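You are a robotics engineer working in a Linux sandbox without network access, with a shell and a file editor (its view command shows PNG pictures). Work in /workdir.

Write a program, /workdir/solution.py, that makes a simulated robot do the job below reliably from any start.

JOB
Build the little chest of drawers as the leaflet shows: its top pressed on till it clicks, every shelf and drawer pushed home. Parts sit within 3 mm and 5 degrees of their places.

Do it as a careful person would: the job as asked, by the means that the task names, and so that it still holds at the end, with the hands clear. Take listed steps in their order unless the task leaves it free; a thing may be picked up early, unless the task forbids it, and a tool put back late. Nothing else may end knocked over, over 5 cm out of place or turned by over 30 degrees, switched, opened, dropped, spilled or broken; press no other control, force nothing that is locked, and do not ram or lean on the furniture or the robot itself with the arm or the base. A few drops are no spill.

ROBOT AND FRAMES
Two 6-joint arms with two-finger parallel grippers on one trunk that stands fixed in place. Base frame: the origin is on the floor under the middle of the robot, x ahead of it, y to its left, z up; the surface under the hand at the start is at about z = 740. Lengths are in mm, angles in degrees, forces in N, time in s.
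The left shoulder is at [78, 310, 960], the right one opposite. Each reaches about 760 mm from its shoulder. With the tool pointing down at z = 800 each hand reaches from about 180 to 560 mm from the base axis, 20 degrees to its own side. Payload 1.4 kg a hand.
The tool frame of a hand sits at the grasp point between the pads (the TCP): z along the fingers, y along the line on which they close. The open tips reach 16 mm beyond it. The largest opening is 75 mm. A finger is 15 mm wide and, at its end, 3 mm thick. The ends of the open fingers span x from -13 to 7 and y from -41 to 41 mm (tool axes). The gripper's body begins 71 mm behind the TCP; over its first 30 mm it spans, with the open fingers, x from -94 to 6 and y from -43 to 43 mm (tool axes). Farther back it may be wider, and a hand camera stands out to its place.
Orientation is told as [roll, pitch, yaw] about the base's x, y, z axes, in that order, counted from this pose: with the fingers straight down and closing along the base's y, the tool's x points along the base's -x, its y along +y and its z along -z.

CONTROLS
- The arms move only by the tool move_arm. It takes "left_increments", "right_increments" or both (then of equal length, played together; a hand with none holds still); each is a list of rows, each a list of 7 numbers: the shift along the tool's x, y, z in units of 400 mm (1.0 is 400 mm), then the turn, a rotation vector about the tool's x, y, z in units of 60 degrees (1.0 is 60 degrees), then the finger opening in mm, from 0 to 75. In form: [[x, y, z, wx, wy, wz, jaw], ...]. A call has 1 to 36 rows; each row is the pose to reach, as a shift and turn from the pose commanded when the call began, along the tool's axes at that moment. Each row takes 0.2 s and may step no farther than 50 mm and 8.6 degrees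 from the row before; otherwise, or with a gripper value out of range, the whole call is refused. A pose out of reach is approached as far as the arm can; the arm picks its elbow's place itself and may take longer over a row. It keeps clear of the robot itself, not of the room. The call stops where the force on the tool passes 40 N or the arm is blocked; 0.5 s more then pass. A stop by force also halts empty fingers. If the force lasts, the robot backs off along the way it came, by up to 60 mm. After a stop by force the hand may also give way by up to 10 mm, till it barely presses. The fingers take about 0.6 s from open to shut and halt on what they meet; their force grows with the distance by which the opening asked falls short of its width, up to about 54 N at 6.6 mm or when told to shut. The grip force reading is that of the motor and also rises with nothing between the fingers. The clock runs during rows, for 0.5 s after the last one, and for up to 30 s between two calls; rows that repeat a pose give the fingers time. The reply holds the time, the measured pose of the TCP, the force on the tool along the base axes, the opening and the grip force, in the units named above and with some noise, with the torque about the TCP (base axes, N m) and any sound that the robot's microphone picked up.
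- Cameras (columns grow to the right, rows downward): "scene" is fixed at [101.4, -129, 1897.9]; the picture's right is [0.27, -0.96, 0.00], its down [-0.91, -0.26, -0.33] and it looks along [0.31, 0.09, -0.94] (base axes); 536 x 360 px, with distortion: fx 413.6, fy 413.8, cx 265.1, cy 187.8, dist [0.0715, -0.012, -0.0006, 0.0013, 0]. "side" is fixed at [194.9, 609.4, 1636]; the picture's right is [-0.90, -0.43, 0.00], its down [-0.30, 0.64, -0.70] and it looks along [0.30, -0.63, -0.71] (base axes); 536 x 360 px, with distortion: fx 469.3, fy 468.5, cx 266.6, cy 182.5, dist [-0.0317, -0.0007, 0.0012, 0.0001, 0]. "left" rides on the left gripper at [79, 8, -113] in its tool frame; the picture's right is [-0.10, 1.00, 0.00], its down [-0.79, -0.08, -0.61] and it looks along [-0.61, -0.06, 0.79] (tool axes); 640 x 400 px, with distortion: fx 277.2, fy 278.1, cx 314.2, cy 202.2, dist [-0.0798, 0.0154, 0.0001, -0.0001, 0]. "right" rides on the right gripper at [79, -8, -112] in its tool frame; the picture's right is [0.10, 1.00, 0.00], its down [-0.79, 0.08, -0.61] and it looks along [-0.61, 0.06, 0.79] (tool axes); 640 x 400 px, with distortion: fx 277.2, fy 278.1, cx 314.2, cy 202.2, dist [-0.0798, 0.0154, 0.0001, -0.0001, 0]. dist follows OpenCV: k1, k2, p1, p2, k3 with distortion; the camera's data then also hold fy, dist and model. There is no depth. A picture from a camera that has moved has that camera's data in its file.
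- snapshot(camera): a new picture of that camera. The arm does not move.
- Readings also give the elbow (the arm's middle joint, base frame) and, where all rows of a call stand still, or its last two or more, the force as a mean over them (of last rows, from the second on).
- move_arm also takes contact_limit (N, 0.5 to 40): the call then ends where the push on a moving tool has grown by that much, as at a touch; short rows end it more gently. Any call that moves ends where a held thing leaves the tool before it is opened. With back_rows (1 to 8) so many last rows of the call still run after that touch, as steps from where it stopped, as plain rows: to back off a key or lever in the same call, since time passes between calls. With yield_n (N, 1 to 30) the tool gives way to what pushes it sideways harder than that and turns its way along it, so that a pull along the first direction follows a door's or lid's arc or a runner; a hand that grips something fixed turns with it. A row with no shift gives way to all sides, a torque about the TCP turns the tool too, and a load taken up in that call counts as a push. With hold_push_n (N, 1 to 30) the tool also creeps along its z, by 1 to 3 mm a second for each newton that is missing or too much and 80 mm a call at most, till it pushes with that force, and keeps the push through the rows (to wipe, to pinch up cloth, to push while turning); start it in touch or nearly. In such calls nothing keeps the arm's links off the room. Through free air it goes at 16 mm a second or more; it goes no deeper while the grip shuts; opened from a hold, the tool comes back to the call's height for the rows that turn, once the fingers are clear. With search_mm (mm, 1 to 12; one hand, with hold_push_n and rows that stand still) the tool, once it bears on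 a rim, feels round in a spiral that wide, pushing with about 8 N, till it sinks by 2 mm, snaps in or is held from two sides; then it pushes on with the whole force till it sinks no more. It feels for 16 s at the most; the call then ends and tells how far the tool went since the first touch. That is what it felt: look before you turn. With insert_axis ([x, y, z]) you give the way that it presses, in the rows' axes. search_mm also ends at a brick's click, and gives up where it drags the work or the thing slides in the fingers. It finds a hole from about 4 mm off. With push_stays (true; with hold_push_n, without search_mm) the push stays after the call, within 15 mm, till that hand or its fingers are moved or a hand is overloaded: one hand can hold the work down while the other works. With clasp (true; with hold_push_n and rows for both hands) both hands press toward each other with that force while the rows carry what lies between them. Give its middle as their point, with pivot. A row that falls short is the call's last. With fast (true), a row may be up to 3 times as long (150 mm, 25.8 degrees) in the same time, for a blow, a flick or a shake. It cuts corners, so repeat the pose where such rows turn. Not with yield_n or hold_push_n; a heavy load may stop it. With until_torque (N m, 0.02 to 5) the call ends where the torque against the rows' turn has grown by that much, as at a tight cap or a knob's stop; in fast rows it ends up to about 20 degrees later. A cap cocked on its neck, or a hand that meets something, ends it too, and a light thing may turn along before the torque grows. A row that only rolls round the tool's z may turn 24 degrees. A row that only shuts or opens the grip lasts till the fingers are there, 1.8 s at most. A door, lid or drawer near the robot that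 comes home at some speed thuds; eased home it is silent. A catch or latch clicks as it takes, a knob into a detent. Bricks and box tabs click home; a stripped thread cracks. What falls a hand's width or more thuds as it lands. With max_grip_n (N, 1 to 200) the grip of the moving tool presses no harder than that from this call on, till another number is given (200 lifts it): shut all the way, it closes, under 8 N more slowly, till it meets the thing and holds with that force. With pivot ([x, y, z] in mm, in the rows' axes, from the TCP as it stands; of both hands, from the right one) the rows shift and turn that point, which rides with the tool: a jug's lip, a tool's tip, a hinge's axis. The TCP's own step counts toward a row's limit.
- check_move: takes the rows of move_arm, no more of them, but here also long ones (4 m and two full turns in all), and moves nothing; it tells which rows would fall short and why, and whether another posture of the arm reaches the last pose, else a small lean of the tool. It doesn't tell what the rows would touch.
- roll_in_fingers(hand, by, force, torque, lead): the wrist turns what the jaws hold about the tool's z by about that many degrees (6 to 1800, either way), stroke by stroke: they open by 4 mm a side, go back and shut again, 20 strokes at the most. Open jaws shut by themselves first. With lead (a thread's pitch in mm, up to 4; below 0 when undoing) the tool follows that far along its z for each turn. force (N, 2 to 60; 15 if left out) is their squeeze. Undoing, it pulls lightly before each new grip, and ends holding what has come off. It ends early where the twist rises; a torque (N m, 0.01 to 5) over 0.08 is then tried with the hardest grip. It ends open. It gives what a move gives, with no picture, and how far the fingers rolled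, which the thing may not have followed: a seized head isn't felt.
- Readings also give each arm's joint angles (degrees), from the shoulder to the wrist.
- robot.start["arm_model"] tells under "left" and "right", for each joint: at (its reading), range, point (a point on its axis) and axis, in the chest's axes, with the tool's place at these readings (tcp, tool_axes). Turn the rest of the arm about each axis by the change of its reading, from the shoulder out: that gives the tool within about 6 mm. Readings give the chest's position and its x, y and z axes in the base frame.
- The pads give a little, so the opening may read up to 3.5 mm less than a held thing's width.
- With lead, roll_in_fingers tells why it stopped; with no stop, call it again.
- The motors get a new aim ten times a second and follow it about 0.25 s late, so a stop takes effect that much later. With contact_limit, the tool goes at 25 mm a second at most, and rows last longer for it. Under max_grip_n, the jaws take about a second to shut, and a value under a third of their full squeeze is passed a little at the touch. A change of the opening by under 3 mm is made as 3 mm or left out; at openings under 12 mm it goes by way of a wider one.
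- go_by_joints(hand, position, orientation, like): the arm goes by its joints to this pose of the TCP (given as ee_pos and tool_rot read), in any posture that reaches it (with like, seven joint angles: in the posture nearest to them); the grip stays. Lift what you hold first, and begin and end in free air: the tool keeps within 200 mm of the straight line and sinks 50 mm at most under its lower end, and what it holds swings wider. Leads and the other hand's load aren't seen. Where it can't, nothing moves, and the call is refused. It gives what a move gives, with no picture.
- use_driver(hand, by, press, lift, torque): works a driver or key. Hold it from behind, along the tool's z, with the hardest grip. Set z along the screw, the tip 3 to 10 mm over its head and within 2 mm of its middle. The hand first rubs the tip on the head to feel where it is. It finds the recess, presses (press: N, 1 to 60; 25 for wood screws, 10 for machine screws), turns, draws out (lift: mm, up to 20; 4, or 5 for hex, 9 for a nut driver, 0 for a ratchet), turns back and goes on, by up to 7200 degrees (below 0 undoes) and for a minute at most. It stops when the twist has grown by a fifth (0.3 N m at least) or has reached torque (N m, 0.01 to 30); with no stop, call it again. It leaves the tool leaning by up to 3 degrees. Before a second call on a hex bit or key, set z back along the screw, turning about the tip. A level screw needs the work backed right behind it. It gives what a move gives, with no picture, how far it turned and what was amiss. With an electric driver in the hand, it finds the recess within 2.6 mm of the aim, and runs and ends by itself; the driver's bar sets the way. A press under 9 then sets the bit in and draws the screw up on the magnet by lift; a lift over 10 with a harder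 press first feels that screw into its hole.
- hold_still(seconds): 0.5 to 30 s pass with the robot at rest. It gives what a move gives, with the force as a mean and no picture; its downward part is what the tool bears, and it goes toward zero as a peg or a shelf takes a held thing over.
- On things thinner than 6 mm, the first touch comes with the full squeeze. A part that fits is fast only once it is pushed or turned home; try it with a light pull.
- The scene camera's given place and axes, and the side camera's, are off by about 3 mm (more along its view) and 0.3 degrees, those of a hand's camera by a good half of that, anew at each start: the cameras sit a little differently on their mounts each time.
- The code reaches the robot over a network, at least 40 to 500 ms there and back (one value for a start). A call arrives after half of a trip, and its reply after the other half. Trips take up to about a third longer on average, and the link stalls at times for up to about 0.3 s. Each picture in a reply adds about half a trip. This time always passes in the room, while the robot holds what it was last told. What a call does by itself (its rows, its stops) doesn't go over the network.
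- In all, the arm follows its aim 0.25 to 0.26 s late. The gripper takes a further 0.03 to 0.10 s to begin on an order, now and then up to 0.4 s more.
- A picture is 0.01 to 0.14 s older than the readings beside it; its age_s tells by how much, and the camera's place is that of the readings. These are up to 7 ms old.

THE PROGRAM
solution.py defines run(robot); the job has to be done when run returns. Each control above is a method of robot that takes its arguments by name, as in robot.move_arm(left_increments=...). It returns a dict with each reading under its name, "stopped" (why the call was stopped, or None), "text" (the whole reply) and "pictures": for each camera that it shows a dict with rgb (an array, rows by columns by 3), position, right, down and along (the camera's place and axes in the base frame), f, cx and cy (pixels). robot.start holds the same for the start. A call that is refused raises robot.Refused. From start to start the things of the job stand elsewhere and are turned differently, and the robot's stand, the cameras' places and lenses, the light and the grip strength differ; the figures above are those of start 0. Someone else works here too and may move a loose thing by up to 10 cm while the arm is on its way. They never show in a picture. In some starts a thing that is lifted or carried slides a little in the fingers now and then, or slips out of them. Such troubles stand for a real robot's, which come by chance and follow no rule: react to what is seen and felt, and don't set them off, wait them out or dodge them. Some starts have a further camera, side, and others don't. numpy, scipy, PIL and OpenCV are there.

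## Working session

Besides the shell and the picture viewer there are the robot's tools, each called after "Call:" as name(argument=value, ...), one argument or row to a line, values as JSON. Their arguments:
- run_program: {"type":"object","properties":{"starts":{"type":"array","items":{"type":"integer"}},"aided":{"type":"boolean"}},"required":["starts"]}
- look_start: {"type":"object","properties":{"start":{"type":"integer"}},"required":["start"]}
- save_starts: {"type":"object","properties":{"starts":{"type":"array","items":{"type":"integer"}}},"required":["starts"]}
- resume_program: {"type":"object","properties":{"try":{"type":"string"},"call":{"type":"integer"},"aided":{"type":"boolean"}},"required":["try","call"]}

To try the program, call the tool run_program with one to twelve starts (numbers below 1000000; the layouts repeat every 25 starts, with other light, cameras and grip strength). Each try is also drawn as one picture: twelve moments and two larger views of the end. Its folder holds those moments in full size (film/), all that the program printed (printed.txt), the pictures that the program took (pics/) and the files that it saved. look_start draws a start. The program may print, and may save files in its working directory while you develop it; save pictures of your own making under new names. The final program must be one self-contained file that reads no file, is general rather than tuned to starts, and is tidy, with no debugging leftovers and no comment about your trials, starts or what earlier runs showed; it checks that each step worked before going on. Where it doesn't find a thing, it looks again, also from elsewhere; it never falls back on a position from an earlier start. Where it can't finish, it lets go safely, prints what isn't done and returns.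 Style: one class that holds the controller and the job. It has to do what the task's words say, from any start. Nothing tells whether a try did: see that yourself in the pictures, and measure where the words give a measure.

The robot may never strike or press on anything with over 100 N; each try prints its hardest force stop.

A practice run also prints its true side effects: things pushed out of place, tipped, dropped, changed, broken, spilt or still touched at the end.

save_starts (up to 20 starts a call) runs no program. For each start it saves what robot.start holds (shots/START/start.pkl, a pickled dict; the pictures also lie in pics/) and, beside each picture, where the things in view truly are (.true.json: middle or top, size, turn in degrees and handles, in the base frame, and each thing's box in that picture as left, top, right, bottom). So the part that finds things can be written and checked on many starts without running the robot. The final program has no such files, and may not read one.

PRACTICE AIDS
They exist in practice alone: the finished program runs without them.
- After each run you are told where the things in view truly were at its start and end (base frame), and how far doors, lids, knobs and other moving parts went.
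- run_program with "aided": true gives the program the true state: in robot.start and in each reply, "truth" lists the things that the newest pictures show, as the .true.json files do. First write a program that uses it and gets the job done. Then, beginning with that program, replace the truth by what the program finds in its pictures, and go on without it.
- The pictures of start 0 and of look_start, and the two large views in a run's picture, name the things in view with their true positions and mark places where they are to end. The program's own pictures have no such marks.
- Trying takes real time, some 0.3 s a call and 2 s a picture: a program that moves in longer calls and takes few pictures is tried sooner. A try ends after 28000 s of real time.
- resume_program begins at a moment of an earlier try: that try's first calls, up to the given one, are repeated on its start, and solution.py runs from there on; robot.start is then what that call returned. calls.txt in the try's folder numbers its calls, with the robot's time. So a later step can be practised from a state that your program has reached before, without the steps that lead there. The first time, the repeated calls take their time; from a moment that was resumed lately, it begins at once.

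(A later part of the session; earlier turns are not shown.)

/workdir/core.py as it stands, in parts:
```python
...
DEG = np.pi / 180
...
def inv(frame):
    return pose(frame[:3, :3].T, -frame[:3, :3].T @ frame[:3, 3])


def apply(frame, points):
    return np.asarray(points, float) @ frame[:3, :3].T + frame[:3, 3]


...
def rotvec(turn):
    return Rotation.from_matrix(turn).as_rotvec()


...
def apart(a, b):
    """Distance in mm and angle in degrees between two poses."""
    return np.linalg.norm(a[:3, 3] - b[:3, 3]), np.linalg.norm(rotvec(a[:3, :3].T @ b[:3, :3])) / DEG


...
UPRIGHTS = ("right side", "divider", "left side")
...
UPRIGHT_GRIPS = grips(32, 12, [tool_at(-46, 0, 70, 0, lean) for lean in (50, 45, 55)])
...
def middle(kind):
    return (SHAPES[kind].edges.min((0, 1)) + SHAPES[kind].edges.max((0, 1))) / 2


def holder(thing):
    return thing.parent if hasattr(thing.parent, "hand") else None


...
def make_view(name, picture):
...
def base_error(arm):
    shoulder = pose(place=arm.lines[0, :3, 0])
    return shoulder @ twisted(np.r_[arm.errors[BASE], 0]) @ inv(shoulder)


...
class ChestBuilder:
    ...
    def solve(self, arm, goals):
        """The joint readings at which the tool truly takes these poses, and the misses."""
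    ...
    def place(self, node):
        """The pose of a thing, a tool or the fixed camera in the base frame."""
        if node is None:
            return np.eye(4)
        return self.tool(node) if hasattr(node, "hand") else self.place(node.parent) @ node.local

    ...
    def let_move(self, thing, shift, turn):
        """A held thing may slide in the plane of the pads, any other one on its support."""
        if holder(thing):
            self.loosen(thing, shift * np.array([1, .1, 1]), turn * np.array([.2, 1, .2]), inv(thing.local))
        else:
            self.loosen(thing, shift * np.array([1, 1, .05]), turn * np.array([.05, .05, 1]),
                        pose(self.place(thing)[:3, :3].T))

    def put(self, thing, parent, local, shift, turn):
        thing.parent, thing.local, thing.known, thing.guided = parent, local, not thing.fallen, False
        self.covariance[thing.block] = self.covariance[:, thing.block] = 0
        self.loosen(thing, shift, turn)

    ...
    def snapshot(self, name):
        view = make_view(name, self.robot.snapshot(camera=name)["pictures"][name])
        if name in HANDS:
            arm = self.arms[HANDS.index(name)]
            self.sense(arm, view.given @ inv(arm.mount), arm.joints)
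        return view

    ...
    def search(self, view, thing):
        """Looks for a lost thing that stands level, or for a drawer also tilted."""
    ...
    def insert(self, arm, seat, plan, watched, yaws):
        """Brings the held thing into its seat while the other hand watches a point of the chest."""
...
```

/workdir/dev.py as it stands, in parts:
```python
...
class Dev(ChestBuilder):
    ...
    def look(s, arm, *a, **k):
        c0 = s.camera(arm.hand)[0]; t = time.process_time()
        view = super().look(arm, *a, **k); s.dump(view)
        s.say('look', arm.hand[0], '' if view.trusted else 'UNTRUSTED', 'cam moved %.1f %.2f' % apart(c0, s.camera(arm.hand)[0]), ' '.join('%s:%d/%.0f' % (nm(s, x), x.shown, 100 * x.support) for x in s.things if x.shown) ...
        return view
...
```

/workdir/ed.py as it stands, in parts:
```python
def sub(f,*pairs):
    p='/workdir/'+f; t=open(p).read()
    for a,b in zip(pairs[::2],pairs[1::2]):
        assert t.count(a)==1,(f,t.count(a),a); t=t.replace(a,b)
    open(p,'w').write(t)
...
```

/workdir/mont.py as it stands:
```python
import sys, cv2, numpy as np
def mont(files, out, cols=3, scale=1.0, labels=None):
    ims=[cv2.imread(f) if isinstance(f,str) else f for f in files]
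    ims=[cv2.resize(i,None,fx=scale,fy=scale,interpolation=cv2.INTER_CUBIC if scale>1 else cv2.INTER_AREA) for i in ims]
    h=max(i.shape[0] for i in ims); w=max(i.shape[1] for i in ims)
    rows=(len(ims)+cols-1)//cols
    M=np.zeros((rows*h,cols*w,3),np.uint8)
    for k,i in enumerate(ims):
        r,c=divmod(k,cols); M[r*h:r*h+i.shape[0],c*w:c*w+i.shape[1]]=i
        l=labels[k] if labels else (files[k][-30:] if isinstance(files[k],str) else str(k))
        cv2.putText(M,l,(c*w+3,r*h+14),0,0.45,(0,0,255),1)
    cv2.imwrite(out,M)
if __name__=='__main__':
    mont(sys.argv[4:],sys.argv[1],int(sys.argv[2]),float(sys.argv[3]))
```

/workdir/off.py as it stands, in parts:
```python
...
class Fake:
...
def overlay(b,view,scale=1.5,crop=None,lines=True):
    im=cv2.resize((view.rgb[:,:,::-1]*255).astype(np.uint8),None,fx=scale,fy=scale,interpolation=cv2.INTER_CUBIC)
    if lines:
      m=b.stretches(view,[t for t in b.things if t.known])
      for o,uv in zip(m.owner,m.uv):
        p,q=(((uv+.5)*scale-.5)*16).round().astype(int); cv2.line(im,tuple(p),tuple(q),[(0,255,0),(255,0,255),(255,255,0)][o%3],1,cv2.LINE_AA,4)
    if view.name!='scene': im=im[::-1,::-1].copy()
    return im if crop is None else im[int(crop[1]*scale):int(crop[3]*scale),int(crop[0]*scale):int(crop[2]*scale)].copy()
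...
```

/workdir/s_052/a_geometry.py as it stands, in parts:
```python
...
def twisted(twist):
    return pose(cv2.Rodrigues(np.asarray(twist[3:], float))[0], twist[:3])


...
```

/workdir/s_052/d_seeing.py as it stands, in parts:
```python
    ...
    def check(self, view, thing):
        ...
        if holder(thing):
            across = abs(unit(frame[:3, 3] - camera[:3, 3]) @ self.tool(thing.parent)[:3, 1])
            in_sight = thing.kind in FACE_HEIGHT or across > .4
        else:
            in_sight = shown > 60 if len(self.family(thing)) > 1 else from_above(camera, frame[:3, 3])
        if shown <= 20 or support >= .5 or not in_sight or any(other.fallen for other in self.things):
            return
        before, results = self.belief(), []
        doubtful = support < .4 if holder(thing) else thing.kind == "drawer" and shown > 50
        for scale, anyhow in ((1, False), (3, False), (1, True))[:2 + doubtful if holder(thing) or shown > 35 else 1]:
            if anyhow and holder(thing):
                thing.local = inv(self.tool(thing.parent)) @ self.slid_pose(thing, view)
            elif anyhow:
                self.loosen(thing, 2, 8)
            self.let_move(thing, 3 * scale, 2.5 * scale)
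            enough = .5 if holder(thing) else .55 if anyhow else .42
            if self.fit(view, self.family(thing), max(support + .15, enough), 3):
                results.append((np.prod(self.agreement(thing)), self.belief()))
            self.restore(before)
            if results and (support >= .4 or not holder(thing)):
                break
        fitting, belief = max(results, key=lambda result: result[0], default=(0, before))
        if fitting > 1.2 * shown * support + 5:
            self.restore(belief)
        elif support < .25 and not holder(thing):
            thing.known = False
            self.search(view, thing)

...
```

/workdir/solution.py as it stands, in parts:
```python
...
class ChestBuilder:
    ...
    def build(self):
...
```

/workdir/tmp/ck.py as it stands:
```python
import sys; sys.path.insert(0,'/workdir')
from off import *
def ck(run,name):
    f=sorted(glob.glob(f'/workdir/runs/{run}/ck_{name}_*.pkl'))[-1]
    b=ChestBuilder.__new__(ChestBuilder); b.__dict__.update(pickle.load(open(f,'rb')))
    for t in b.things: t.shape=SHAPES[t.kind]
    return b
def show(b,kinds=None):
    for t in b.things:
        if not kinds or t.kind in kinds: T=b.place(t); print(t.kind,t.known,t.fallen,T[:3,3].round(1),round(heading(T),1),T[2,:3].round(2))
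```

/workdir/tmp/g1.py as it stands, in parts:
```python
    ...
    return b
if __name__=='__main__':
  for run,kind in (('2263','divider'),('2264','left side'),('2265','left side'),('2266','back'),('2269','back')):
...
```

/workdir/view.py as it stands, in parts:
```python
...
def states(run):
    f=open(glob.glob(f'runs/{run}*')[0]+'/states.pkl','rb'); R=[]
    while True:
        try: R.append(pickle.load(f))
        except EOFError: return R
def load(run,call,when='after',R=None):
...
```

```bash
cd /workdir && P=runs/053_start2302/pics; python mont.py tmp/a.png 3 0.66 $P/256_left.png $P/261_left.png $P/260_right.png $P/275_left.png $P/290_left.png $P/301_right.png; P=runs/053_start2306/pics; python mont.py tmp/b.png 4 0.5 $P/163_left.png $P/169_left.png $P/171_right.png $P/176_left.png $P/178_right.png $P/184_right.png $P/187_right.png $P/189_right.png $P/198_left.png $P/200_right.png $P/210_right.png $P/212_right.png $P/214_right.png $P/221_left.png $P/225_left.png $P/228_left.png; sed -n 140,200p runs/053_start2306/calls.txt | awk '{printf "%s:%s:%s ",$1,$2,substr($4,1,4)}'
```

```text
140:295.7:snap 141:300.1:move 142:300.2:snap 143:305.8:move 144:310.1:move 145:312.0:move 146:312.1:snap 147:316.4:move 148:316.5:snap 149:323.6:move 150:329.7:move 151:336.6:move 152:343.8:move 153:343.9:snap 154:350.7:move 155:350.8:snap 156:354.6:move 157:354.7:snap 158:358.8:move 159:361.8:move 160:363.8:move 161:365.2:move 162:366.0:go_b 163:371.6:move 164:379.0:move 165:379.1:snap 166:383.4:move 167:383.7:snap 168:391.3:move 169:395.9:move 170:401.0:move 171:401.8:go_b 172:408.6:move 173:416.5:move 174:422.1:move 175:422.2:snap 176:429.2:move 177:429.3:snap 178:432.9:move 179:432.9:snap 180:436.5:move 181:439.3:move 182:441.3:move 183:442.9:move 184:444.3:move 185:444.3:snap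 186:450.1:move 187:453.7:move 188:460.2:move 189:460.3:snap 190:465.9:move 191:466.0:snap 192:469.6:move 193:469.6:snap 194:473.4:move 195:475.4:move 196:477.0:move 197:478.3:move 198:478.4:snap 199:484.1:move 200:490.9:move 
```

View /workdir/tmp/a.png

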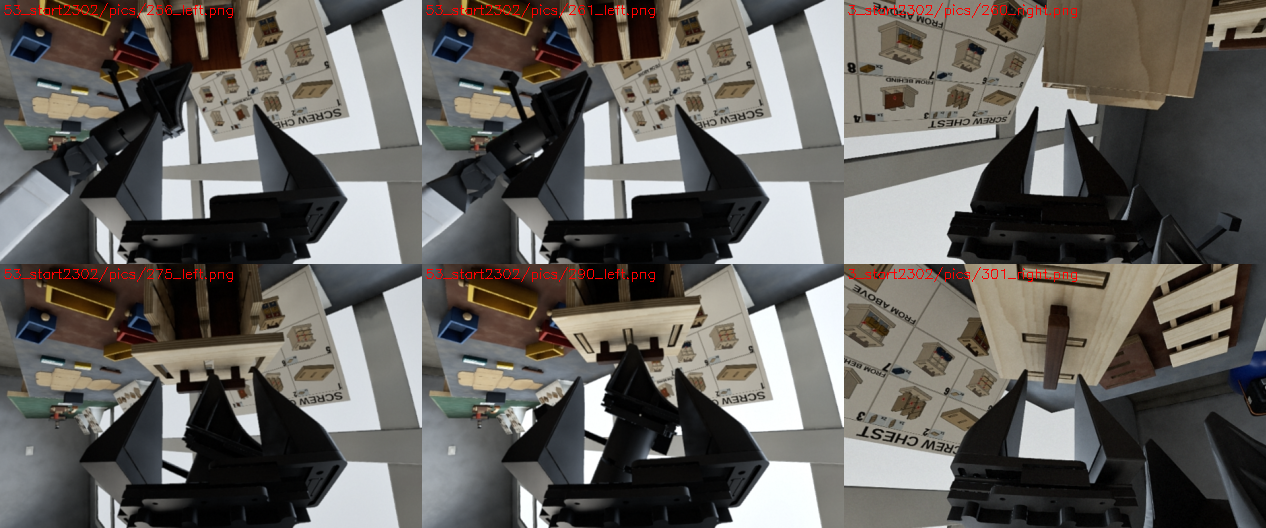

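View /workdir/tmp/b.png

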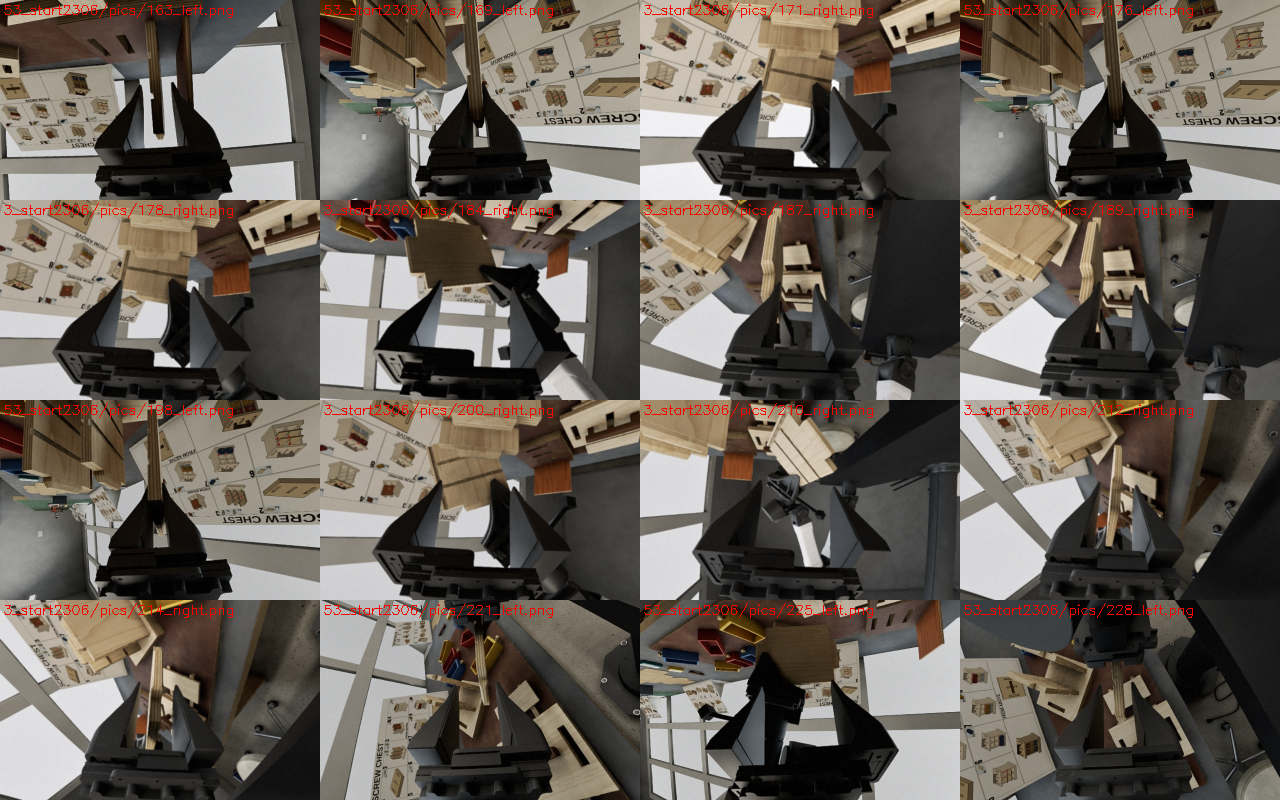

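```bash
cd /workdir && cp solution.py final_052.py && cat > tmp/x_six.py <<'EOF'
def script(b):
    import itertools
    steps = Dev.steps; Dev.steps = lambda s: itertools.islice(steps(s), 6)
    b.build()
    for line in open('log.txt'):
        if 'TROUBLE' in line: print(line.strip())
EOF
./build.sh dev.py tmp/x_six.py && python tmp/smoke.py; sed -n '/    def slid_pose/,/    def fallen_pose/p' s/d_seeing.py; sed -n '/    def get_in_step/,$p' s/c_arms.py | head -150
```

```text
smoke ok
    def slid_pose(self, thing, view):
        """Where a view shows a held thing that may have slid and swung downward between the pads."""
        pads, centre = self.tool(thing.parent) @ at(z=8), at(*middle(thing.kind))
        start = self.place(thing) @ centre

        def possible(frames):
            gripped = np.linalg.solve(frames @ inv(centre), pads[:, 3])[:, :3]
            beyond = np.maximum(thing.shape.low - gripped, gripped - thing.shape.high).max(1)
            rises = (frames[:, :3, 3] - start[:3, 3]) @ np.c_[start[:3, 2], (0, 0, 1)]
            slides = np.linalg.norm(gripped - apply(centre @ inv(start), pads[:3, 3]), axis=1)
            return (slides < 80) & (beyond < 20) & (rises.min(1) < 15)

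        def vary(frames, size):
            moved = pads @ jostled(inv(pads) @ frames, (1.2 * size, 0, 1.2 * size), (0, size, 0), self.random)
            return np.where(possible(moved)[:, None, None], moved, frames)

        frames = pads @ jostled(np.array([np.eye(4)] * 15000), (30, 0, 30), (0, 35, 0), self.random) @ inv(pads) @ start
        frames = frames[np.argsort(~possible(frames))[:4000]]
        return self.climb(thing.kind, [self.with_clues(view, thing)], frames, vary)

    def fallen_pose(self, thing, views, centre):
    def get_in_step(self, arm):
        """Rows are relative, so after a stop the commanded pose is set anew, once the hand is in free air."""
        if arm.in_step or self.clearance(self.moving_points(arm), self.tool(arm)[None])[0] < 20:
            return
        goal = forward(arm, arm.joints)[0]
        angles = Rotation.from_matrix(goal[:3, :3] @ np.diag([-1, 1, -1])).as_euler("xyz", degrees=True)
        command = arm.joints.copy()
        try:
            reply = self.robot.go_by_joints(hand=arm.hand, position=goal[:3, 3].tolist(), orientation=angles.tolist(),
                                            like=np.insert(command / DEG, 2, 0).tolist())
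        except self.robot.Refused:
            return
        arm.command, arm.commanded, arm.in_step, arm.bias = command, goal, not reply["stopped"], np.zeros(6)
        self.take(arm, reply)

    def follow(self, arm, path, tremor=None, push=None):
        """Leads the joints along a path, ahead of what friction and the load hold back.

        A tremor (a size for each row) keeps the joints from sticking. A push (a force for each row)
        is exerted at the point that the hand works with.
        """
        last, commands = arm.joints, []
        for row, joints in enumerate(path):
            if tremor is None:
                arm.lead = np.clip(arm.lead + 8 * (joints - last), -FRICTION, FRICTION)
            else:
                arm.lead = arm.tremor * tremor[row] * (-1) ** (len(path) - row)
            commands.append(joints + arm.bias + arm.lead)
            if arm.load:
                commands[-1] += bend(arm, joints, (0, 0, WEIGHTS[arm.load.kind]), load_middle(arm))
            if push is not None:
                commands[-1] += bend(arm, joints, push[row], arm.focus)
            last = joints
        self.send(arm, commands)
        if tremor is not None and max(tremor) > 0:
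            arm.backlash = np.zeros(6)

    def work_with(self, arm, point, way=np.zeros(3)):
        """Sets the point of the tool that works, and picks the tremor that moves it least, or mainly along a way."""
        tool, points, axes = forward(arm, arm.joints)
        swings = TREMORS @ np.cross(axes, apply(tool, point) - points)
        harm = np.linalg.norm(swings - .7 * np.outer(swings @ way, way), axis=1)
        arm.focus, arm.tremor = point, TREMORS[harm.argmin()]

    def joint_path(self, arm, tools):
        joints, miss = inverse(arm, inv(base_error(arm)) @ np.array(tools), arm.joints, 25)
        if miss[-1] > 8:
            raise RuntimeError(f"a pose is out of the {arm.hand} arm's reach")
        return [q - joint_errors(arm, q) for q in joints]

    def move(self, arm, *goals, step=35):
        """Moves the tool in straight lines through true poses, easing in and out."""
        corners = [self.tool(arm), *goals]
        lengths = [max(distance / step, angle / 6) + 1e-6 for distance, angle in map(apart, corners, corners[1:])]
        tools = []
        for start, end, length in zip(corners, goals, lengths):
            tools += [between(start, end, share) for share in eased(int(1.25 * length) + 1)]
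        self.follow(arm, self.joint_path(arm, tools + tools[-1:]))

    def settle(self, arm, goal, within, tries):
        """In free air, goes to a pose with a fading tremor till the working point is within so many mm of its aim."""
        for _ in range(tries):
            start = self.tool(arm)
            count = int(max(apart(start, goal)) / 8) + 1
            path = self.joint_path(arm, [between(start, goal, min(k / count, 1)) for k in range(1, count + 11)])
            self.follow(arm, path, np.r_[np.full(count, 1.5), np.linspace(2.1, .7, 9), 0])
            tool = self.tool(arm)
            if apart(tool, goal)[0] > 18:
                raise RuntimeError(f"something holds the {arm.hand} arm up")
            arm.bias = np.clip(arm.bias + .6 * (path[-1] - arm.joints), -1.2 * DEG, 1.2 * DEG)
            if np.hypot(np.linalg.norm(apply(tool, arm.focus) - apply(goal, arm.focus)), apart(tool, goal)[1]) < within:
                break

    def set_jaw(self, arm, jaw, rows=4):
        arm.jaw = float(jaw)
        self.send(arm, [arm.command] * rows)
```

Call:
run_program(
  starts=[2306,2300],
  aided=true,
)

```text
start 2306: the program ran to its end; ended at 320 s after 152 calls; force stops 0; side effects: none; picture: runs/054_start2306/film.png
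truly, at the start (base frame, mm): chest side middle [556.0, 278.0, 833.0], turned -90.0 degrees; chest divider middle [550.0, 234.0, 833.0], turned -90.0 degrees; chest side middle [556.0, 190.0, 833.0], turned -90.0 degrees; chest back panel middle [550.0, 317.0, 820.0], turned 0.0 degrees; chest shelf middle [375.0, 300.0, 761.0], turned -90.0 degrees; chest shelf middle [375.0, 214.0, 761.0], turned -90.0 degrees; chest shelf middle [375.0, 128.0, 761.0], turned -90.0 degrees; chest shelf middle [375.0, 42.0, 761.0], turned -90.0 degrees; blue screw drawer middle [373.0, -495.0, 768.0], turned -66.0 degrees; blue screw drawer middle [542.0, -260.0, 768.0], turned -90.0 degrees; yellow screw drawer middle [371.0, -150.0, 768.0], turned -80.0 degrees; yellow screw drawer middle [578.0, -454.0, 768.0], turned 125.0 degrees; red screw drawer middle [543.0, -345.0, 768.0], turned -90.0 degrees; red screw drawer middle [390.0, -302.0, 768.0], turned 50.0 degrees; chest top middle [545.0, 77.0, 771.0], turned 0.0 degrees; hinge box middle [360.0, -735.0, 748.0], turned -6.0 degrees
truly, at the end (base frame, mm): chest side middle [579.0, -29.0, 835.0], turned -138.0 degrees; chest divider middle [526.0, -69.0, 835.0], turned -138.0 degrees; chest side middle [481.0, -117.0, 835.0], turned -138.0 degrees; chest back panel middle [550.0, 317.0, 820.0], turned 0.0 degrees; chest shelf middle [375.0, 300.0, 761.0], turned -90.0 degrees; chest shelf middle [375.0, 214.0, 761.0], turned -90.0 degrees; chest shelf middle [375.0, 128.0, 761.0], turned -90.0 degrees; chest shelf middle [375.0, 42.0, 761.0], turned -90.0 degrees; blue screw drawer middle [373.0, -495.0, 768.0], turned -66.0 degrees; blue screw drawer middle [543.0, -260.0, 768.0], turned -90.0 degrees; yellow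 screw drawer middle [370.0, -150.0, 768.0], turned -80.0 degrees; yellow screw drawer middle [578.0, -454.0, 768.0], turned 125.0 degrees; red screw drawer middle [543.0, -345.0, 768.0], turned -90.0 degrees; red screw drawer middle [390.0, -302.0, 768.0], turned 50.0 degrees; chest top middle [374.0, 171.0, 786.0], turned 0.0 degrees; hinge box middle [360.0, -735.0, 748.0], turned -6.0 degrees

start 2300: the program ran to its end; ended at 388 s after 164 calls; force stops 0; side effects: none; picture: runs/054_start2300/film.png
truly, at the start (base frame, mm): chest side middle [556.0, 228.0, 833.0], turned -90.0 degrees; chest divider middle [550.0, 184.0, 833.0], turned -90.0 degrees; chest side middle [556.0, 140.0, 833.0], turned -90.0 degrees; chest back panel middle [550.0, 267.0, 820.0], turned 0.0 degrees; chest shelf middle [375.0, 250.0, 761.0], turned -90.0 degrees; chest shelf middle [375.0, 164.0, 761.0], turned -90.0 degrees; chest shelf middle [375.0, 78.0, 761.0], turned -90.0 degrees; chest shelf middle [375.0, -8.0, 761.0], turned -90.0 degrees; blue screw drawer middle [439.0, -551.0, 768.0], turned 160.0 degrees; blue screw drawer middle [542.0, -310.0, 768.0], turned -90.0 degrees; yellow screw drawer middle [381.0, -281.0, 768.0], turned -16.0 degrees; yellow screw drawer middle [552.0, -557.0, 768.0], turned -156.0 degrees; red screw drawer middle [543.0, -395.0, 768.0], turned -90.0 degrees; red screw drawer middle [383.0, -395.0, 768.0], turned -90.0 degrees; chest top middle [545.0, 27.0, 771.0], turned 0.0 degrees; hinge box middle [360.0, -785.0, 748.0], turned -6.0 degrees
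truly, at the end (base frame, mm): chest side middle [578.0, -57.0, 835.0], turned -134.0 degrees; chest divider middle [528.0, -100.0, 835.0], turned -134.0 degrees; chest side middle [486.0, -151.0, 835.0], turned -134.0 degrees; chest back panel middle [550.0, 267.0, 820.0], turned 0.0 degrees; chest shelf middle [375.0, 250.0, 761.0], turned -90.0 degrees; chest shelf middle [375.0, 164.0, 761.0], turned -90.0 degrees; chest shelf middle [375.0, 78.0, 761.0], turned -90.0 degrees; chest shelf middle [375.0, -8.0, 761.0], turned -90.0 degrees; blue screw drawer middle [439.0, -551.0, 768.0], turned 160.0 degrees; blue screw drawer middle [542.0, -310.0, 768.0], turned -90.0 degrees; yellow screw drawer middle [381.0, -281.0, 768.0], turned -15.0 degrees; yellow screw drawer middle [552.0, -557.0, 768.0], turned -156.0 degrees; red screw drawer middle [542.0, -395.0, 768.0], turned -90.0 degrees; red screw drawer middle [382.0, -395.0, 768.0], turned -90.0 degrees; chest top middle [374.0, 122.0, 786.0], turned 0.0 degrees
```

```bash
cd /workdir && ./build.sh && cat off.py | head -50; sed -n '/    def sense/,/^$/p' s/c_arms.py; grep -E "^\[(12[0-9]|13[0-9])\]" runs/054_start2306/log.txt | grep -E "grip|look|STEP" | cut -c1-170 | head; ls runs/054_start2306 | grep ck_
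```

```text
import os; os.environ['OMP_NUM_THREADS']=os.environ['OPENBLAS_NUM_THREADS']='1'
import sys,pickle,time,json,glob; sys.path.insert(0,'/workdir')
from core import *
from mont import mont
cv2.setNumThreads(1)
np.set_printoptions(precision=2,suppress=True,linewidth=170)
class Fake:
    Refused=KeyError
    def __init__(s,start): s.start=start; s.pic=None
    def snapshot(s,camera): return {'pictures':{camera:s.pic or s.start['pictures'][camera]}}
def overlay(b,view,scale=1.5,crop=None,lines=True):
    im=cv2.resize((view.rgb[:,:,::-1]*255).astype(np.uint8),None,fx=scale,fy=scale,interpolation=cv2.INTER_CUBIC)
    if lines:
      m=b.stretches(view,[t for t in b.things if t.known])
      for o,uv in zip(m.owner,m.uv):
        p,q=(((uv+.5)*scale-.5)*16).round().astype(int); cv2.line(im,tuple(p),tuple(q),[(0,255,0),(255,0,255),(255,255,0)][o%3],1,cv2.LINE_AA,4)
    if view.name!='scene': im=im[::-1,::-1].copy()
    return im if crop is None else im[int(crop[1]*scale):int(crop[3]*scale),int(crop[0]*scale):int(crop[2]*scale)].copy()
def wrap(a): return (a+180)%360-180
    def sense(self, arm, reading, rough_joints):
        """Takes in a tool pose as read. The more the arm has moved, the less is known of its slack."""
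        joints = inverse(arm, reading[None], rough_joints)[0][0]
        step = joints - arm.joints
        arm.joints, arm.backlash = joints, np.clip(arm.backlash + step / (.18 * DEG), -1, 1)
        travel = np.abs(step).max() / DEG
        keep = np.exp(-travel / 25)
        slack = np.arange(arm.block.start, arm.block.stop)[SLACK]
        arm.errors[SLACK] *= keep
        self.covariance[slack] *= keep
        self.covariance[:, slack] *= keep
        self.covariance[slack, slack] += (1 - keep ** 2 + .08 * np.clip(travel - .1, 0, 1)) * SLACK_SPREAD ** 2

[120] look r  cam moved 0.2 0.03 board:19/64 top:140/73 right:76/51 divid:49/50 shelf0:21/87 shelf1:31/51 shelf2:2/34 shelf3:23/84 lost: 0.1s
[120] STEP stand the left side
[120] grip l left w 12 1 [-46.0, 0.0, 70.0] [0.8, 0.0, -0.6] at [552.4, 288.4, 771.3] -0.17 up [-0.0, -0.0, 1.0]
[123] look l  cam moved 1.0 0.17 board:75/51 plint:36/80 top:51/75 left:78/64 back:41/38 lost: 0.1s
[125] look l  cam moved 0.9 0.12 board:79/52 plint:28/78 top:41/90 left:91/72 back:43/44 lost: 0.1s
[130] look l  cam moved 1.1 0.05 plint:19/78 right:166/72 divid:132/71 left:64/71 b0:46/79 y0:15/97 r0:27/70 lost: 0.1s
[132] look r  cam moved 1.0 0.13 board:41/61 top:119/68 right:90/38 divid:73/45 left:132/64 back:36/67 shelf1:11/43 shelf2:2/50 shelf3:28/93 lost: 0.5s
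[134] look l  cam moved 1.0 0.10 board:1/81 plint:60/78 right:156/71 divid:147/64 left:64/68 b0:20/88 y0:26/85 r0:21/65 lost: 0.1s
[135] look r  cam moved 0.2 0.03 board:36/58 top:120/67 right:89/41 divid:73/52 left:75/58 back:10/28 shelf1:11/39 shelf2:2/41 shelf3:28/94 lost: 0.4s
[138] look l  cam moved 1.0 0.06 board:1/83 plint:60/74 right:155/70 divid:148/60 left:64/68 b0:18/90 y0:26/89 r0:20/67 lost: 0.1s
ck_end_152.pkl
ck_s1_35.pkl
ck_s2_50.pkl
ck_s3_64.pkl
ck_s4_94.pkl
ck_s5_120.pkl
ck_s6_150.pkl
```

```bash
cd /workdir && cat > tmp/w11.py <<'EOF'
import sys; sys.path.insert(0,'/workdir/tmp')
from ck import *
from PIL import Image
D='runs/053_start2306/pics/'
def setup():
    b=ck('054_start2306','s5'); b.robot=Fake(None); return b
def pic(b,name):
    b.robot.pic=dict(json.load(open(D+name+'.json')),rgb=np.array(Image.open(D+name+'.png').convert('RGB')))
    arm=b.left if 'left' in name else b.right
    v=make_view(arm.hand,b.robot.pic); arm.joints=b.solve(arm,[base_error(arm)@v.given@inv(arm.mount)])[0][0]; return arm
def look(b,name):
    arm=pic(b,name); t=time.time(); v=b.look(arm)
    print(name,v.trusted,' '.join('%s:%d/%.0f'%(x.kind[:5],x.shown,100*x.support) for x in b.things if x.shown and x.kind!='drawer'),'%.1fs'%(time.time()-t)); return v
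if __name__=='__main__':
    b=setup(); t=b.uprights[2]; b.let_move(b.plinth,8,3); b.let_move(b.top,5,3)
    for n in ('156_left','157_right','161_left','163_left'): v=look(b,n)
    ims=[]
    arm=b.left; g=UPRIGHT_GRIPS[0]; arm.load,arm.grip,arm.opening,arm.gap=t,g.tool,32,11.5; b.put(t,arm,inv(g.tool),1,1); nominal=t.local
    s0=b.slid_pose
    def sp(thing,view):
        r=s0(thing,view); print('  slid? %.1f %.1f'%apart(r,b.place(thing))); return r
    b.slid_pose=sp
    for n in ('169_left','171_right','176_left','178_right'):
        v=look(b,n); print('   off %.1f %.1f'%apart(nominal,t.local),(nominal@np.eye(4))[:0].size,(inv(nominal)@t.local)[:3,3],rotvec((inv(nominal)@t.local)[:3,:3])/DEG)
        if 'right' in n: ims.append(overlay(b,v,2,(170,120,490,400)))
    mont(ims,'tmp/a.png',2)
EOF
python tmp/w11.py
```

```text
156_left True board:8/83 plint:91/83 right:104/71 divid:104/81 0.2s
157_right True board:23/58 top:140/73 right:76/49 divid:49/51 shelf:19/93 shelf:33/55 shelf:1/18 shelf:23/84 0.4s
161_left True board:74/54 plint:39/81 top:66/79 left :78/66 back:38/42 0.1s
163_left True board:80/60 plint:33/81 top:46/86 left :89/77 back:43/42 0.1s
169_left True board:1/79 plint:20/68 right:164/73 divid:130/60 left :62/64 0.1s
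   off 0.7 1.1 0 [ 0.03 -0.73 -0.05] [-0.19 -0.08 -1.1 ]
  slid? 42.9 1.7
171_right True board:42/61 top:115/70 right:91/42 divid:73/38 left :108/61 back:36/67 shelf:8/50 shelf:1/19 shelf:25/92 2.5s
   off 43.6 2.8 0 [-13.15  -0.47 -41.56] [-0.11  2.6  -1.07]
176_left True plint:14/72 right:171/72 divid:138/60 left :66/78 0.1s
   off 43.5 2.8 0 [-13.2   -0.75 -41.48] [-0.15  2.57 -1.19]
178_right True board:42/58 top:120/68 right:93/40 divid:75/41 left :92/59 back:36/70 shelf:11/43 shelf:1/12 shelf:27/92 0.5s
   off 43.3 2.8 0 [-13.07  -0.75 -41.26] [-0.16  2.52 -1.19]
```

View /workdir/tmp/a.png

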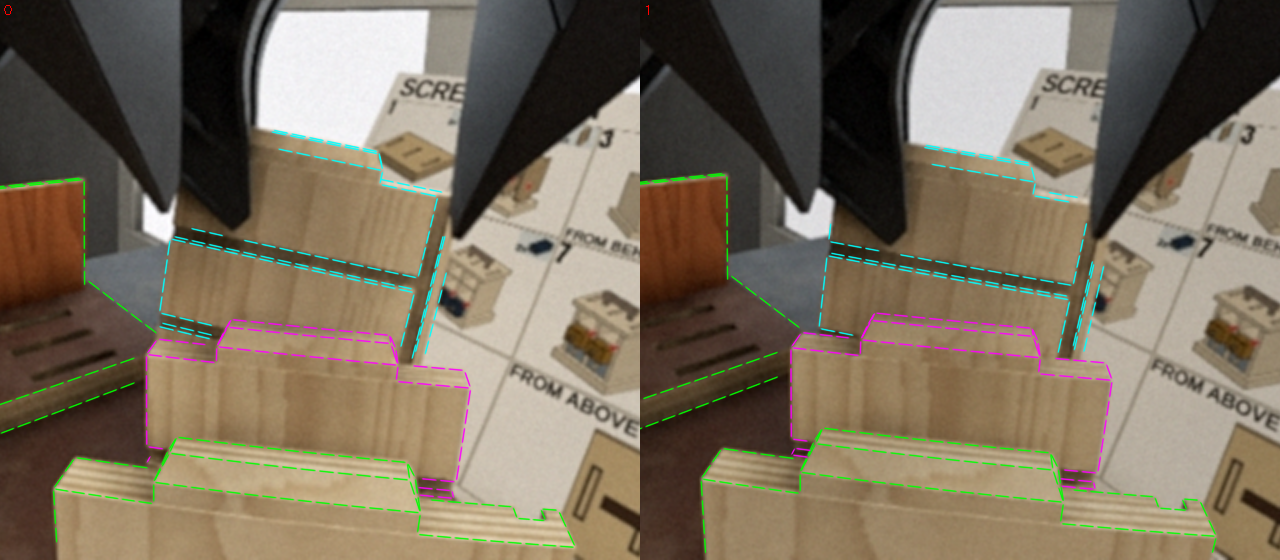

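```bash
cd /workdir && cat > tmp/w12.py <<'EOF'
import sys; sys.path.insert(0,'/workdir/tmp')
from w11 import *
for seed in range(8):
    b=setup(); b.random=np.random.default_rng(seed); t=b.uprights[2]; b.let_move(b.plinth,8,3); b.let_move(b.top,5,3)
    for n in ('156_left','157_right','161_left','163_left'): b.look(pic(b,n))
    arm=b.left; g=UPRIGHT_GRIPS[0]; arm.load,arm.grip,arm.opening,arm.gap=t,g.tool,32,11.5; b.put(t,arm,inv(g.tool)@twisted(b.random.normal(0,1,6)*(1,0,1,0,DEG,0)),.6,.4); b.let_move(t,1.1,1.2); nominal=t.local
    c0=b.check; out=[]
    def check(view,thing):
        if thing is t: s=(t.shown,round(t.support*100))
        c0(view,thing)
        if thing is t and view.name=='right': out.append('%s->%d/%.0f off %.0f %.0f'%(s,t.shown,100*t.support,*apart(nominal,t.local)))
    b.check=check
    for n in ('169_left','171_right','176_left','178_right'): b.look(pic(b,n))
    print(seed,out)
EOF
python tmp/w12.py; grep -n "UPRIGHT_ENTRY" -A3 s/a_geometry.py | head; python - <<'EOF'
import re,glob,numpy as np
# support of a held upright in the first look of the watching hand
v=[]
for f in glob.glob('runs/0[3-5]*/log.txt'):
    L=open(f).read().split('\n'); cur=None
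    for l in L:
        m=re.search(r'grip l (right|divid|left) w 12 1 ',l)
        if m: cur=m.group(1)
        elif 'TROUBLE' in l or 'DROP' in l: cur=None
        elif cur and ' look r ' in l:
            m=re.search(r' '+cur+r':(\d+)/(\d+)',l)
            if m: v.append((int(m.group(1)),int(m.group(2))))
            cur=None
v=np.array(v); print(len(v),'shown',np.percentile(v[:,0],[0,5,50,95]),'support',np.percentile(v[:,1],[0,1,5,10,25,50,95]))
EOF
```

```text
0 ['(np.int64(123), 31)->108/61 off 45 2', '(np.int64(92), 59)->92/59 off 45 2']
1 ['(np.int64(120), 19)->108/61 off 42 2', '(np.int64(92), 59)->92/59 off 42 2']
2 ['(np.int64(121), 18)->108/61 off 44 2', '(np.int64(92), 58)->92/58 off 44 2']
3 ['(np.int64(120), 19)->108/61 off 43 4', '(np.int64(92), 59)->92/59 off 43 4']
4 ['(np.int64(120), 19)->108/61 off 42 3', '(np.int64(92), 59)->92/59 off 42 3']
5 ['(np.int64(121), 31)->108/61 off 45 1', '(np.int64(93), 59)->93/59 off 45 1']
6 ['(np.int64(121), 18)->108/61 off 45 3', '(np.int64(92), 59)->92/59 off 45 3']
7 ['(np.int64(126), 27)->108/61 off 44 3', '(np.int64(92), 59)->92/59 off 43 3']
344:UPRIGHT_ENTRY = entry((0, 0, -1), (0, 0, 70), [(30, 0, -20), (-30, 0, -20)], at(z=6), (4, 1.3, 2.5), (2.5, 2.5, 11.8),
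345-                      (0, 1.8, 0, .8),
346-                      [(upright_stop(-12, 24, 5), 1), (upright_stop(-12, 20, 5), 3), (upright_stop(-12, 14.5, 5), 9),
347-                       (upright_stop(0, 13, 4), 8), (upright_stop(0, 11, 0), 6), (at(-3, 0, 6), 5)])
262 shown [ 57.  58. 112. 134.] support [23.   48.61 54.   58.   62.   67.   73.  ]
```

```bash
cd /workdir && python - <<'EOF'
import os
d='runs/053_start2306/'
P=sorted([p for p in os.listdir(d+'pics') if p.endswith('png') and not p.startswith('000')],key=lambda p:int(p.split('_')[0]))
C=[l.split() for l in open(d+'calls.txt')]
k=0; out=[]
for c in C:
    name=c[3][:4]
    if c[3]=='snapshot': name=P[k][:-4]; k+=1
    if 128<=int(c[0])<=205: out.append('%s:%s:%s'%(c[0],c[1],name))
print(' '.join(out)); print(k,len(P))
EOF
```

```text
128:271.2:move 129:271.3:156_left 130:271.6:157_right 131:275.9:move 132:280.3:move 133:280.4:161_left 134:283.9:move 135:284.0:163_left 136:287.7:move 137:289.7:move 138:292.3:move 139:295.6:move 140:295.7:169_left 141:300.1:move 142:300.2:171_right 143:305.8:move 144:310.1:move 145:312.0:move 146:312.1:176_left 147:316.4:move 148:316.5:178_right 149:323.6:move 150:329.7:move 151:336.6:move 152:343.8:move 153:343.9:184_right 154:350.7:move 155:350.8:187_right 156:354.6:move 157:354.7:189_right 158:358.8:move 159:361.8:move 160:363.8:move 161:365.2:move 162:366.0:go_b 163:371.6:move 164:379.0:move 165:379.1:198_left 166:383.4:move 167:383.7:200_right 168:391.3:move 169:395.9:move 170:401.0:move 171:401.8:go_b 172:408.6:move 173:416.5:move 174:422.1:move 175:422.2:210_right 176:429.2:move 177:429.3:212_right 178:432.9:move 179:432.9:214_right 180:436.5:move 181:439.3:move 182:441.3:move 183:442.9:move 184:444.3:move 185:444.3:221_left 186:450.1:move 187:453.7:move 188:460.2:move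 189:460.3:225_left 190:465.9:move 191:466.0:228_left 192:469.6:move 193:469.6:230_left 194:473.4:move 195:475.4:move 196:477.0:move 197:478.3:move 198:478.4:235_right 199:484.1:move 200:490.9:move 201:491.0:239_left 202:495.4:move 203:495.4:241_right 204:500.5:move 205:500.6:243_left
379 379
```

```bash
cd /workdir && cat > tmp/w12.py <<'EOF'
import sys; sys.path.insert(0,'/workdir/tmp')
from w11 import *
import copy
b0=setup(); b0.let_move(b0.plinth,8,3); b0.let_move(b0.top,5,3)
for n in ('156_left','157_right','161_left','163_left'): b0.look(pic(b0,n))
for seed in range(int(sys.argv[1]),int(sys.argv[2])):
    b=copy.deepcopy(b0); b.random=np.random.default_rng(seed); t=b.uprights[2]
    arm=b.left; g=UPRIGHT_GRIPS[0]; arm.load,arm.grip,arm.opening,arm.gap=t,g.tool,32,11.5; e=b.random.normal(0,1,6)*(2.5,0,2.5,0,1.5*DEG,0)
    b.put(t,arm,inv(g.tool)@twisted(e),.6,.4); b.let_move(t,1.1,1.2); nominal=t.local
    c0=b.check; out=[]
    def check(view,thing):
        if thing is t: s='%d/%.0f'%(t.shown,t.support*100)
        c0(view,thing)
        if thing is t and view.name=='right': out.append('%s->%d/%.0f off %.0f %.0f'%(s,t.shown,100*t.support,*apart(nominal,t.local)))
    b.check=check
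    for n in ('169_left','171_right','176_left','178_right'): b.look(pic(b,n))
    print(seed,(e[[0,2,4]]/(1,1,DEG)).round(1),out)
EOF
python tmp/w12.py 0 12 > tmp/o1 & python tmp/w12.py 12 24 > tmp/o2; wait; cat tmp/o1 tmp/o2
```

```text
0 [ 0.3  1.6 -0.8] ['130/45->130/45 off 10 3', '120/38->120/38 off 11 4']
1 [0.9 0.8 1.4] ['122/28->108/61 off 45 2', '92/59->92/59 off 44 2']
2 [ 0.5 -1.   2.7] ['122/27->108/61 off 43 1', '92/58->92/58 off 42 1']
3 [ 5.1  1.  -0.7] ['121/23->108/61 off 46 3', '93/58->93/58 off 46 3']
4 [-1.6  4.2 -2.5] ['127/45->127/45 off 9 5', '119/37->119/37 off 9 5']
5 [-2.  -0.6  1.7] ['129/41->129/41 off 8 1', '120/37->120/37 off 8 1']
6 [ 2.6 -6.4  1.5] ['128/8->108/61 off 38 1', '92/58->92/58 off 38 2']
7 [ 0.  -0.7 -0.7] ['120/19->108/61 off 43 3', '92/59->92/59 off 43 3']
8 [-4.3 -3.4 -3.5] ['137/21->109/62 off 39 6', '92/60->92/60 off 39 6']
9 [-2.  -4.1  1.7] ['121/17->108/61 off 39 1', '92/59->92/59 off 39 1']
10 [-2.8 -2.  -0.4] ['124/14->108/61 off 41 3', '92/59->92/59 off 41 3']
11 [ 0.1  3.1 -0.4] ['123/31->108/61 off 47 3', '92/59->92/59 off 46 3']
12 [-0.   1.9  2.4] ['122/32->108/61 off 45 1', '92/59->92/59 off 45 1']
13 [4.6 2.4 2. ] ['122/27->108/61 off 47 1', '92/58->92/58 off 47 1']
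14 [ 1.7 -3.9 -0.5] ['119/15->108/61 off 40 3', '92/59->92/59 off 40 3']
15 [-3.6  1.   0.8] ['124/21->108/61 off 44 2', '92/59->92/59 off 43 2']
16 [-1.5  2.6  2.7] ['121/34->108/61 off 46 1', '92/59->92/59 off 45 1']
17 [ 2.8 -1.3 -2.8] ['125/18->108/61 off 43 6', '92/59->92/59 off 43 5']
18 [-1.1  1.7  3. ] ['124/35->109/61 off 45 1', '92/59->92/59 off 45 1']
19 [-0.9  1.   1. ] ['125/26->108/61 off 44 2', '92/59->92/59 off 44 2']
20 [-0.9  3.5  0.6] ['122/33->108/61 off 47 2', '92/58->92/58 off 46 2']
21 [ 0.9 -4.5 -0.1] ['123/13->108/61 off 40 3', '92/59->92/59 off 39 3']
22 [-3.5 -3.3  2.2] ['122/33->108/61 off 40 1', '92/59->92/59 off 39 1']
23 [ 1.4 -0.1  0.6] ['121/19->108/61 off 44 2', '92/59->92/59 off 44 2']
```

```bash
cd /workdir && cat > tmp/e69.py <<'EOF'
from ed import *
sub('s/d_seeing.py',
'''        doubtful = support < .4 if holder(thing) else thing.kind == "drawer" and shown > 50
''','''        grooved = holder(thing) and thing.kind in UPRIGHTS  # slid by one groove, it would still fit fairly well
        doubtful = bool(grooved or support < .4) if holder(thing) else thing.kind == "drawer" and shown > 50
''',
'''            if results and (support >= .4 or not holder(thing)):''','''            if results and not (holder(thing) and doubtful):''',
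'''        if fitting > 1.2 * shown * support + 5:''','''        if fitting > (1 if grooved else 1.2) * shown * support + 5:''')
EOF
PYTHONPATH=$PYTHONPATH:. python tmp/e69.py && ./build.sh && (python tmp/w12.py 0 8 > tmp/o1 & python tmp/w12.py 24 32 > tmp/o2; wait; cat tmp/o1 tmp/o2)
cat > tmp/w13.py <<'EOF'
import sys,re; sys.path.insert(0,'/workdir')
from view import *
runs=sorted(glob.glob('runs/03[1-5]_*')+glob.glob('runs/05[12]_*'))[int(sys.argv[1])::2]; n=0; jumps=0
for d in runs:
    if not os.path.exists(d+'/states.pkl'): continue
    R=None; held=None
    for l in open(d+'/log.txt'):
        m=re.search(r'grip [lr] (right|divid|left) ',l)
        if m: held=m.group(1)
        if 'STEP' in l or 'DROP' in l: held=None
        m=held and re.match(r'\[(\d+)\] look .* '+held+r':(\d+)/(\d+)',l)
        if m and int(m.group(2))>20 and int(m.group(3))<50:
            R=R or states(os.path.basename(d))
            try: b,v,s=load(os.path.basename(d),int(m.group(1)),'before',R)
            except Exception as e: continue
            t=[t for t in b.uprights if holder(t)]
            if not t: continue
            t=t[0]
            for x in b.things: x.__dict__.setdefault('tumbled',False); x.__dict__.setdefault('rim',0)
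            before=b.place(t); b.look(b.left if s['cam']=='left' else b.right); n+=1; ap=apart(before,b.place(t))
            if ap[0]>8 or ap[1]>6:
                X=[x for x in s['truth'] or [] if t.kind.split()[-1] in x['name']]; err=[min([np.linalg.norm(apply(F,middle(t.kind))-x['centre']) for x in X],default=-1) for F in (before,b.place(t))]
                print(d[5:],m.group(1),s['cam'],m.group(2),m.group(3),'-> %d/%.0f jump %.0f %.0f'%(t.shown,100*t.support,*ap),'err before/after',np.round(err),flush=True)
print(n,'looks')
EOF
python tmp/w13.py 0 > tmp/o1 2>&1 & python tmp/w13.py 1 > tmp/o2 2>&1; wait; tail -15 tmp/o1 tmp/o2
```

```text
0 [ 0.3  1.6 -0.8] ['130/45->110/62 off 46 4', '94/59->94/59 off 45 4']
1 [0.9 0.8 1.4] ['122/28->108/61 off 45 2', '92/59->92/59 off 44 2']
2 [ 0.5 -1.   2.7] ['122/27->108/61 off 43 1', '92/58->92/58 off 42 1']
3 [ 5.1  1.  -0.7] ['121/23->108/61 off 46 3', '93/58->93/58 off 46 3']
4 [-1.6  4.2 -2.5] ['127/45->109/61 off 47 5', '95/59->95/59 off 47 5']
5 [-2.  -0.6  1.7] ['129/41->110/62 off 43 1', '92/59->92/59 off 43 1']
6 [ 2.6 -6.4  1.5] ['128/8->108/61 off 38 1', '92/58->92/58 off 38 2']
7 [ 0.  -0.7 -0.7] ['120/19->108/61 off 43 3', '92/59->92/59 off 43 3']
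24 [ 3.4 -2.9 -0.5] ['121/23->108/61 off 42 3', '92/58->92/58 off 42 3']
25 [ 0.9 -1.3  0. ] ['120/19->108/61 off 43 3', '92/59->92/59 off 42 3']
26 [-4.8  2.9  2. ] ['128/45->109/61 off 46 1', '92/59->92/59 off 45 1']
27 [3.1 2.4 1.3] ['121/31->108/61 off 47 2', '92/58->92/58 off 46 2']
28 [-3.  -0.6  0.4] ['126/19->108/61 off 42 2', '93/59->93/59 off 42 2']
29 [-1.  -0.4  0.1] ['130/45->110/62 off 44 3', '93/59->93/59 off 43 3']
30 [ 3.9 -2.4 -0.4] ['122/16->108/61 off 43 3', '92/59->92/59 off 42 3']
31 [-1.   1.5  1.2] ['121/27->108/61 off 45 2', '92/59->92/59 off 44 2']tail: option used in invalid context -- 1
```

```bash
cd /workdir && cat tmp/o1 tmp/o2 | cut -c1-160 | tail -n 30
```

```text
033_start2135 124 left 156 5 -> 148/64 jump 57 23 err before/after [33.  3.]
118 looks
033_start2128 96 right 67 7 -> 76/66 jump 70 17 err before/after [64.  7.]
033_start2128 101 right 72 15 -> 68/74 jump 71 17 err before/after [65.  7.]
033_start2128 128 left 96 49 -> 96/49 jump 12 5 err before/after [86. 93.]
48 looks
```

```bash
cd /workdir; cat > solution.py <<'EOF'
def run(robot):
    print("\n".join(l for l in robot.start["text"].split("\n") if not l.startswith(("chest", "left_ft_torque", "right_ft_torque"))))
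    for c in ("scene", "left", "right"):
        robot.snapshot(camera=c)
EOF
```

```text
(no output)
```

Call:
resume_program(
  try="053_start2306",
  call=170,
)

```text
start 2306: the program ran to its end; ended at 401 s after 3 calls; force stops 0; side effects: chest left is still touched; picture: runs/055_start2306/film.png
truly, at the start (base frame, mm): chest side middle [556.0, 278.0, 833.0], turned -90.0 degrees; chest divider middle [550.0, 234.0, 833.0], turned -90.0 degrees; chest side middle [556.0, 190.0, 833.0], turned -90.0 degrees; chest back panel middle [550.0, 317.0, 820.0], turned 0.0 degrees; chest shelf middle [375.0, 300.0, 761.0], turned -90.0 degrees; chest shelf middle [375.0, 214.0, 761.0], turned -90.0 degrees; chest shelf middle [375.0, 128.0, 761.0], turned -90.0 degrees; chest shelf middle [375.0, 42.0, 761.0], turned -90.0 degrees; blue screw drawer middle [373.0, -495.0, 768.0], turned -66.0 degrees; blue screw drawer middle [542.0, -260.0, 768.0], turned -90.0 degrees; yellow screw drawer middle [371.0, -150.0, 768.0], turned -80.0 degrees; yellow screw drawer middle [578.0, -454.0, 768.0], turned 125.0 degrees; red screw drawer middle [543.0, -345.0, 768.0], turned -90.0 degrees; red screw drawer middle [390.0, -302.0, 768.0], turned 50.0 degrees; chest top middle [545.0, 77.0, 771.0], turned 0.0 degrees; hinge box middle [360.0, -735.0, 748.0], turned -6.0 degrees
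truly, at the end (base frame, mm): chest side middle [317.0, -7.0, 900.0], turned -162.0 degrees; chest divider middle [528.0, -71.0, 835.0], turned -139.0 degrees; chest side middle [482.0, -118.0, 835.0], turned -140.0 degrees; chest back panel middle [550.0, 317.0, 820.0], turned 0.0 degrees; chest shelf middle [375.0, 300.0, 761.0], turned -90.0 degrees; chest shelf middle [375.0, 214.0, 761.0], turned -90.0 degrees; chest shelf middle [375.0, 128.0, 761.0], turned -90.0 degrees; chest shelf middle [375.0, 42.0, 761.0], turned -90.0 degrees; blue screw drawer middle [373.0, -495.0, 768.0], turned -66.0 degrees; blue screw drawer middle [543.0, -260.0, 768.0], turned -90.0 degrees; yellow screw drawer middle [370.0, -150.0, 768.0], turned -79.0 degrees; yellow screw drawer middle [578.0, -454.0, 768.0], turned 125.0 degrees; red screw drawer middle [543.0, -345.0, 768.0], turned -90.0 degrees; red screw drawer middle [390.0, -302.0, 768.0], turned 50.0 degrees; chest top middle [374.0, 171.0, 786.0], turned 0.0 degrees; chest parts board middle [465.0, -100.0, 755.0], turned -90.0 degrees
clock: 401.0
left_ee_pos: [275.6, 19.1, 949.2]
left_tool_rot: [33.1, -18.0, -83.0]
left_ft_force: [1.5, -5.2, 0.6]
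left_finger_gap: 11.6
left_grip_force: 51.2
left_joint angles: [66.7, 4.1, 0.0, 113.9, 35.2, 116.8, -17.4]
left_elbow: [75.1, 264.0, 1222.8]
right_ee_pos: [232.1, -146.1, 1056.3]
right_tool_rot: [-0.3, -31.0, 42.4]
right_ft_force: [3.1, -1.4, 2.0]
right_finger_gap: 74.9
right_grip_force: 0.2
right_joint angles: [41.9, -25.2, 0.0, 109.1, 65.1, 90.0, -0.4]
right_elbow: [-9.1, -362.0, 1199.0]
right hand out of reach, approached as far as the arm can: row 21 (row 21: the arm would meet the other arm; short by 7.0 mm and 1.0 degrees)
right joints allow a turn about the tool's z of: [130.0, 0.0]
```

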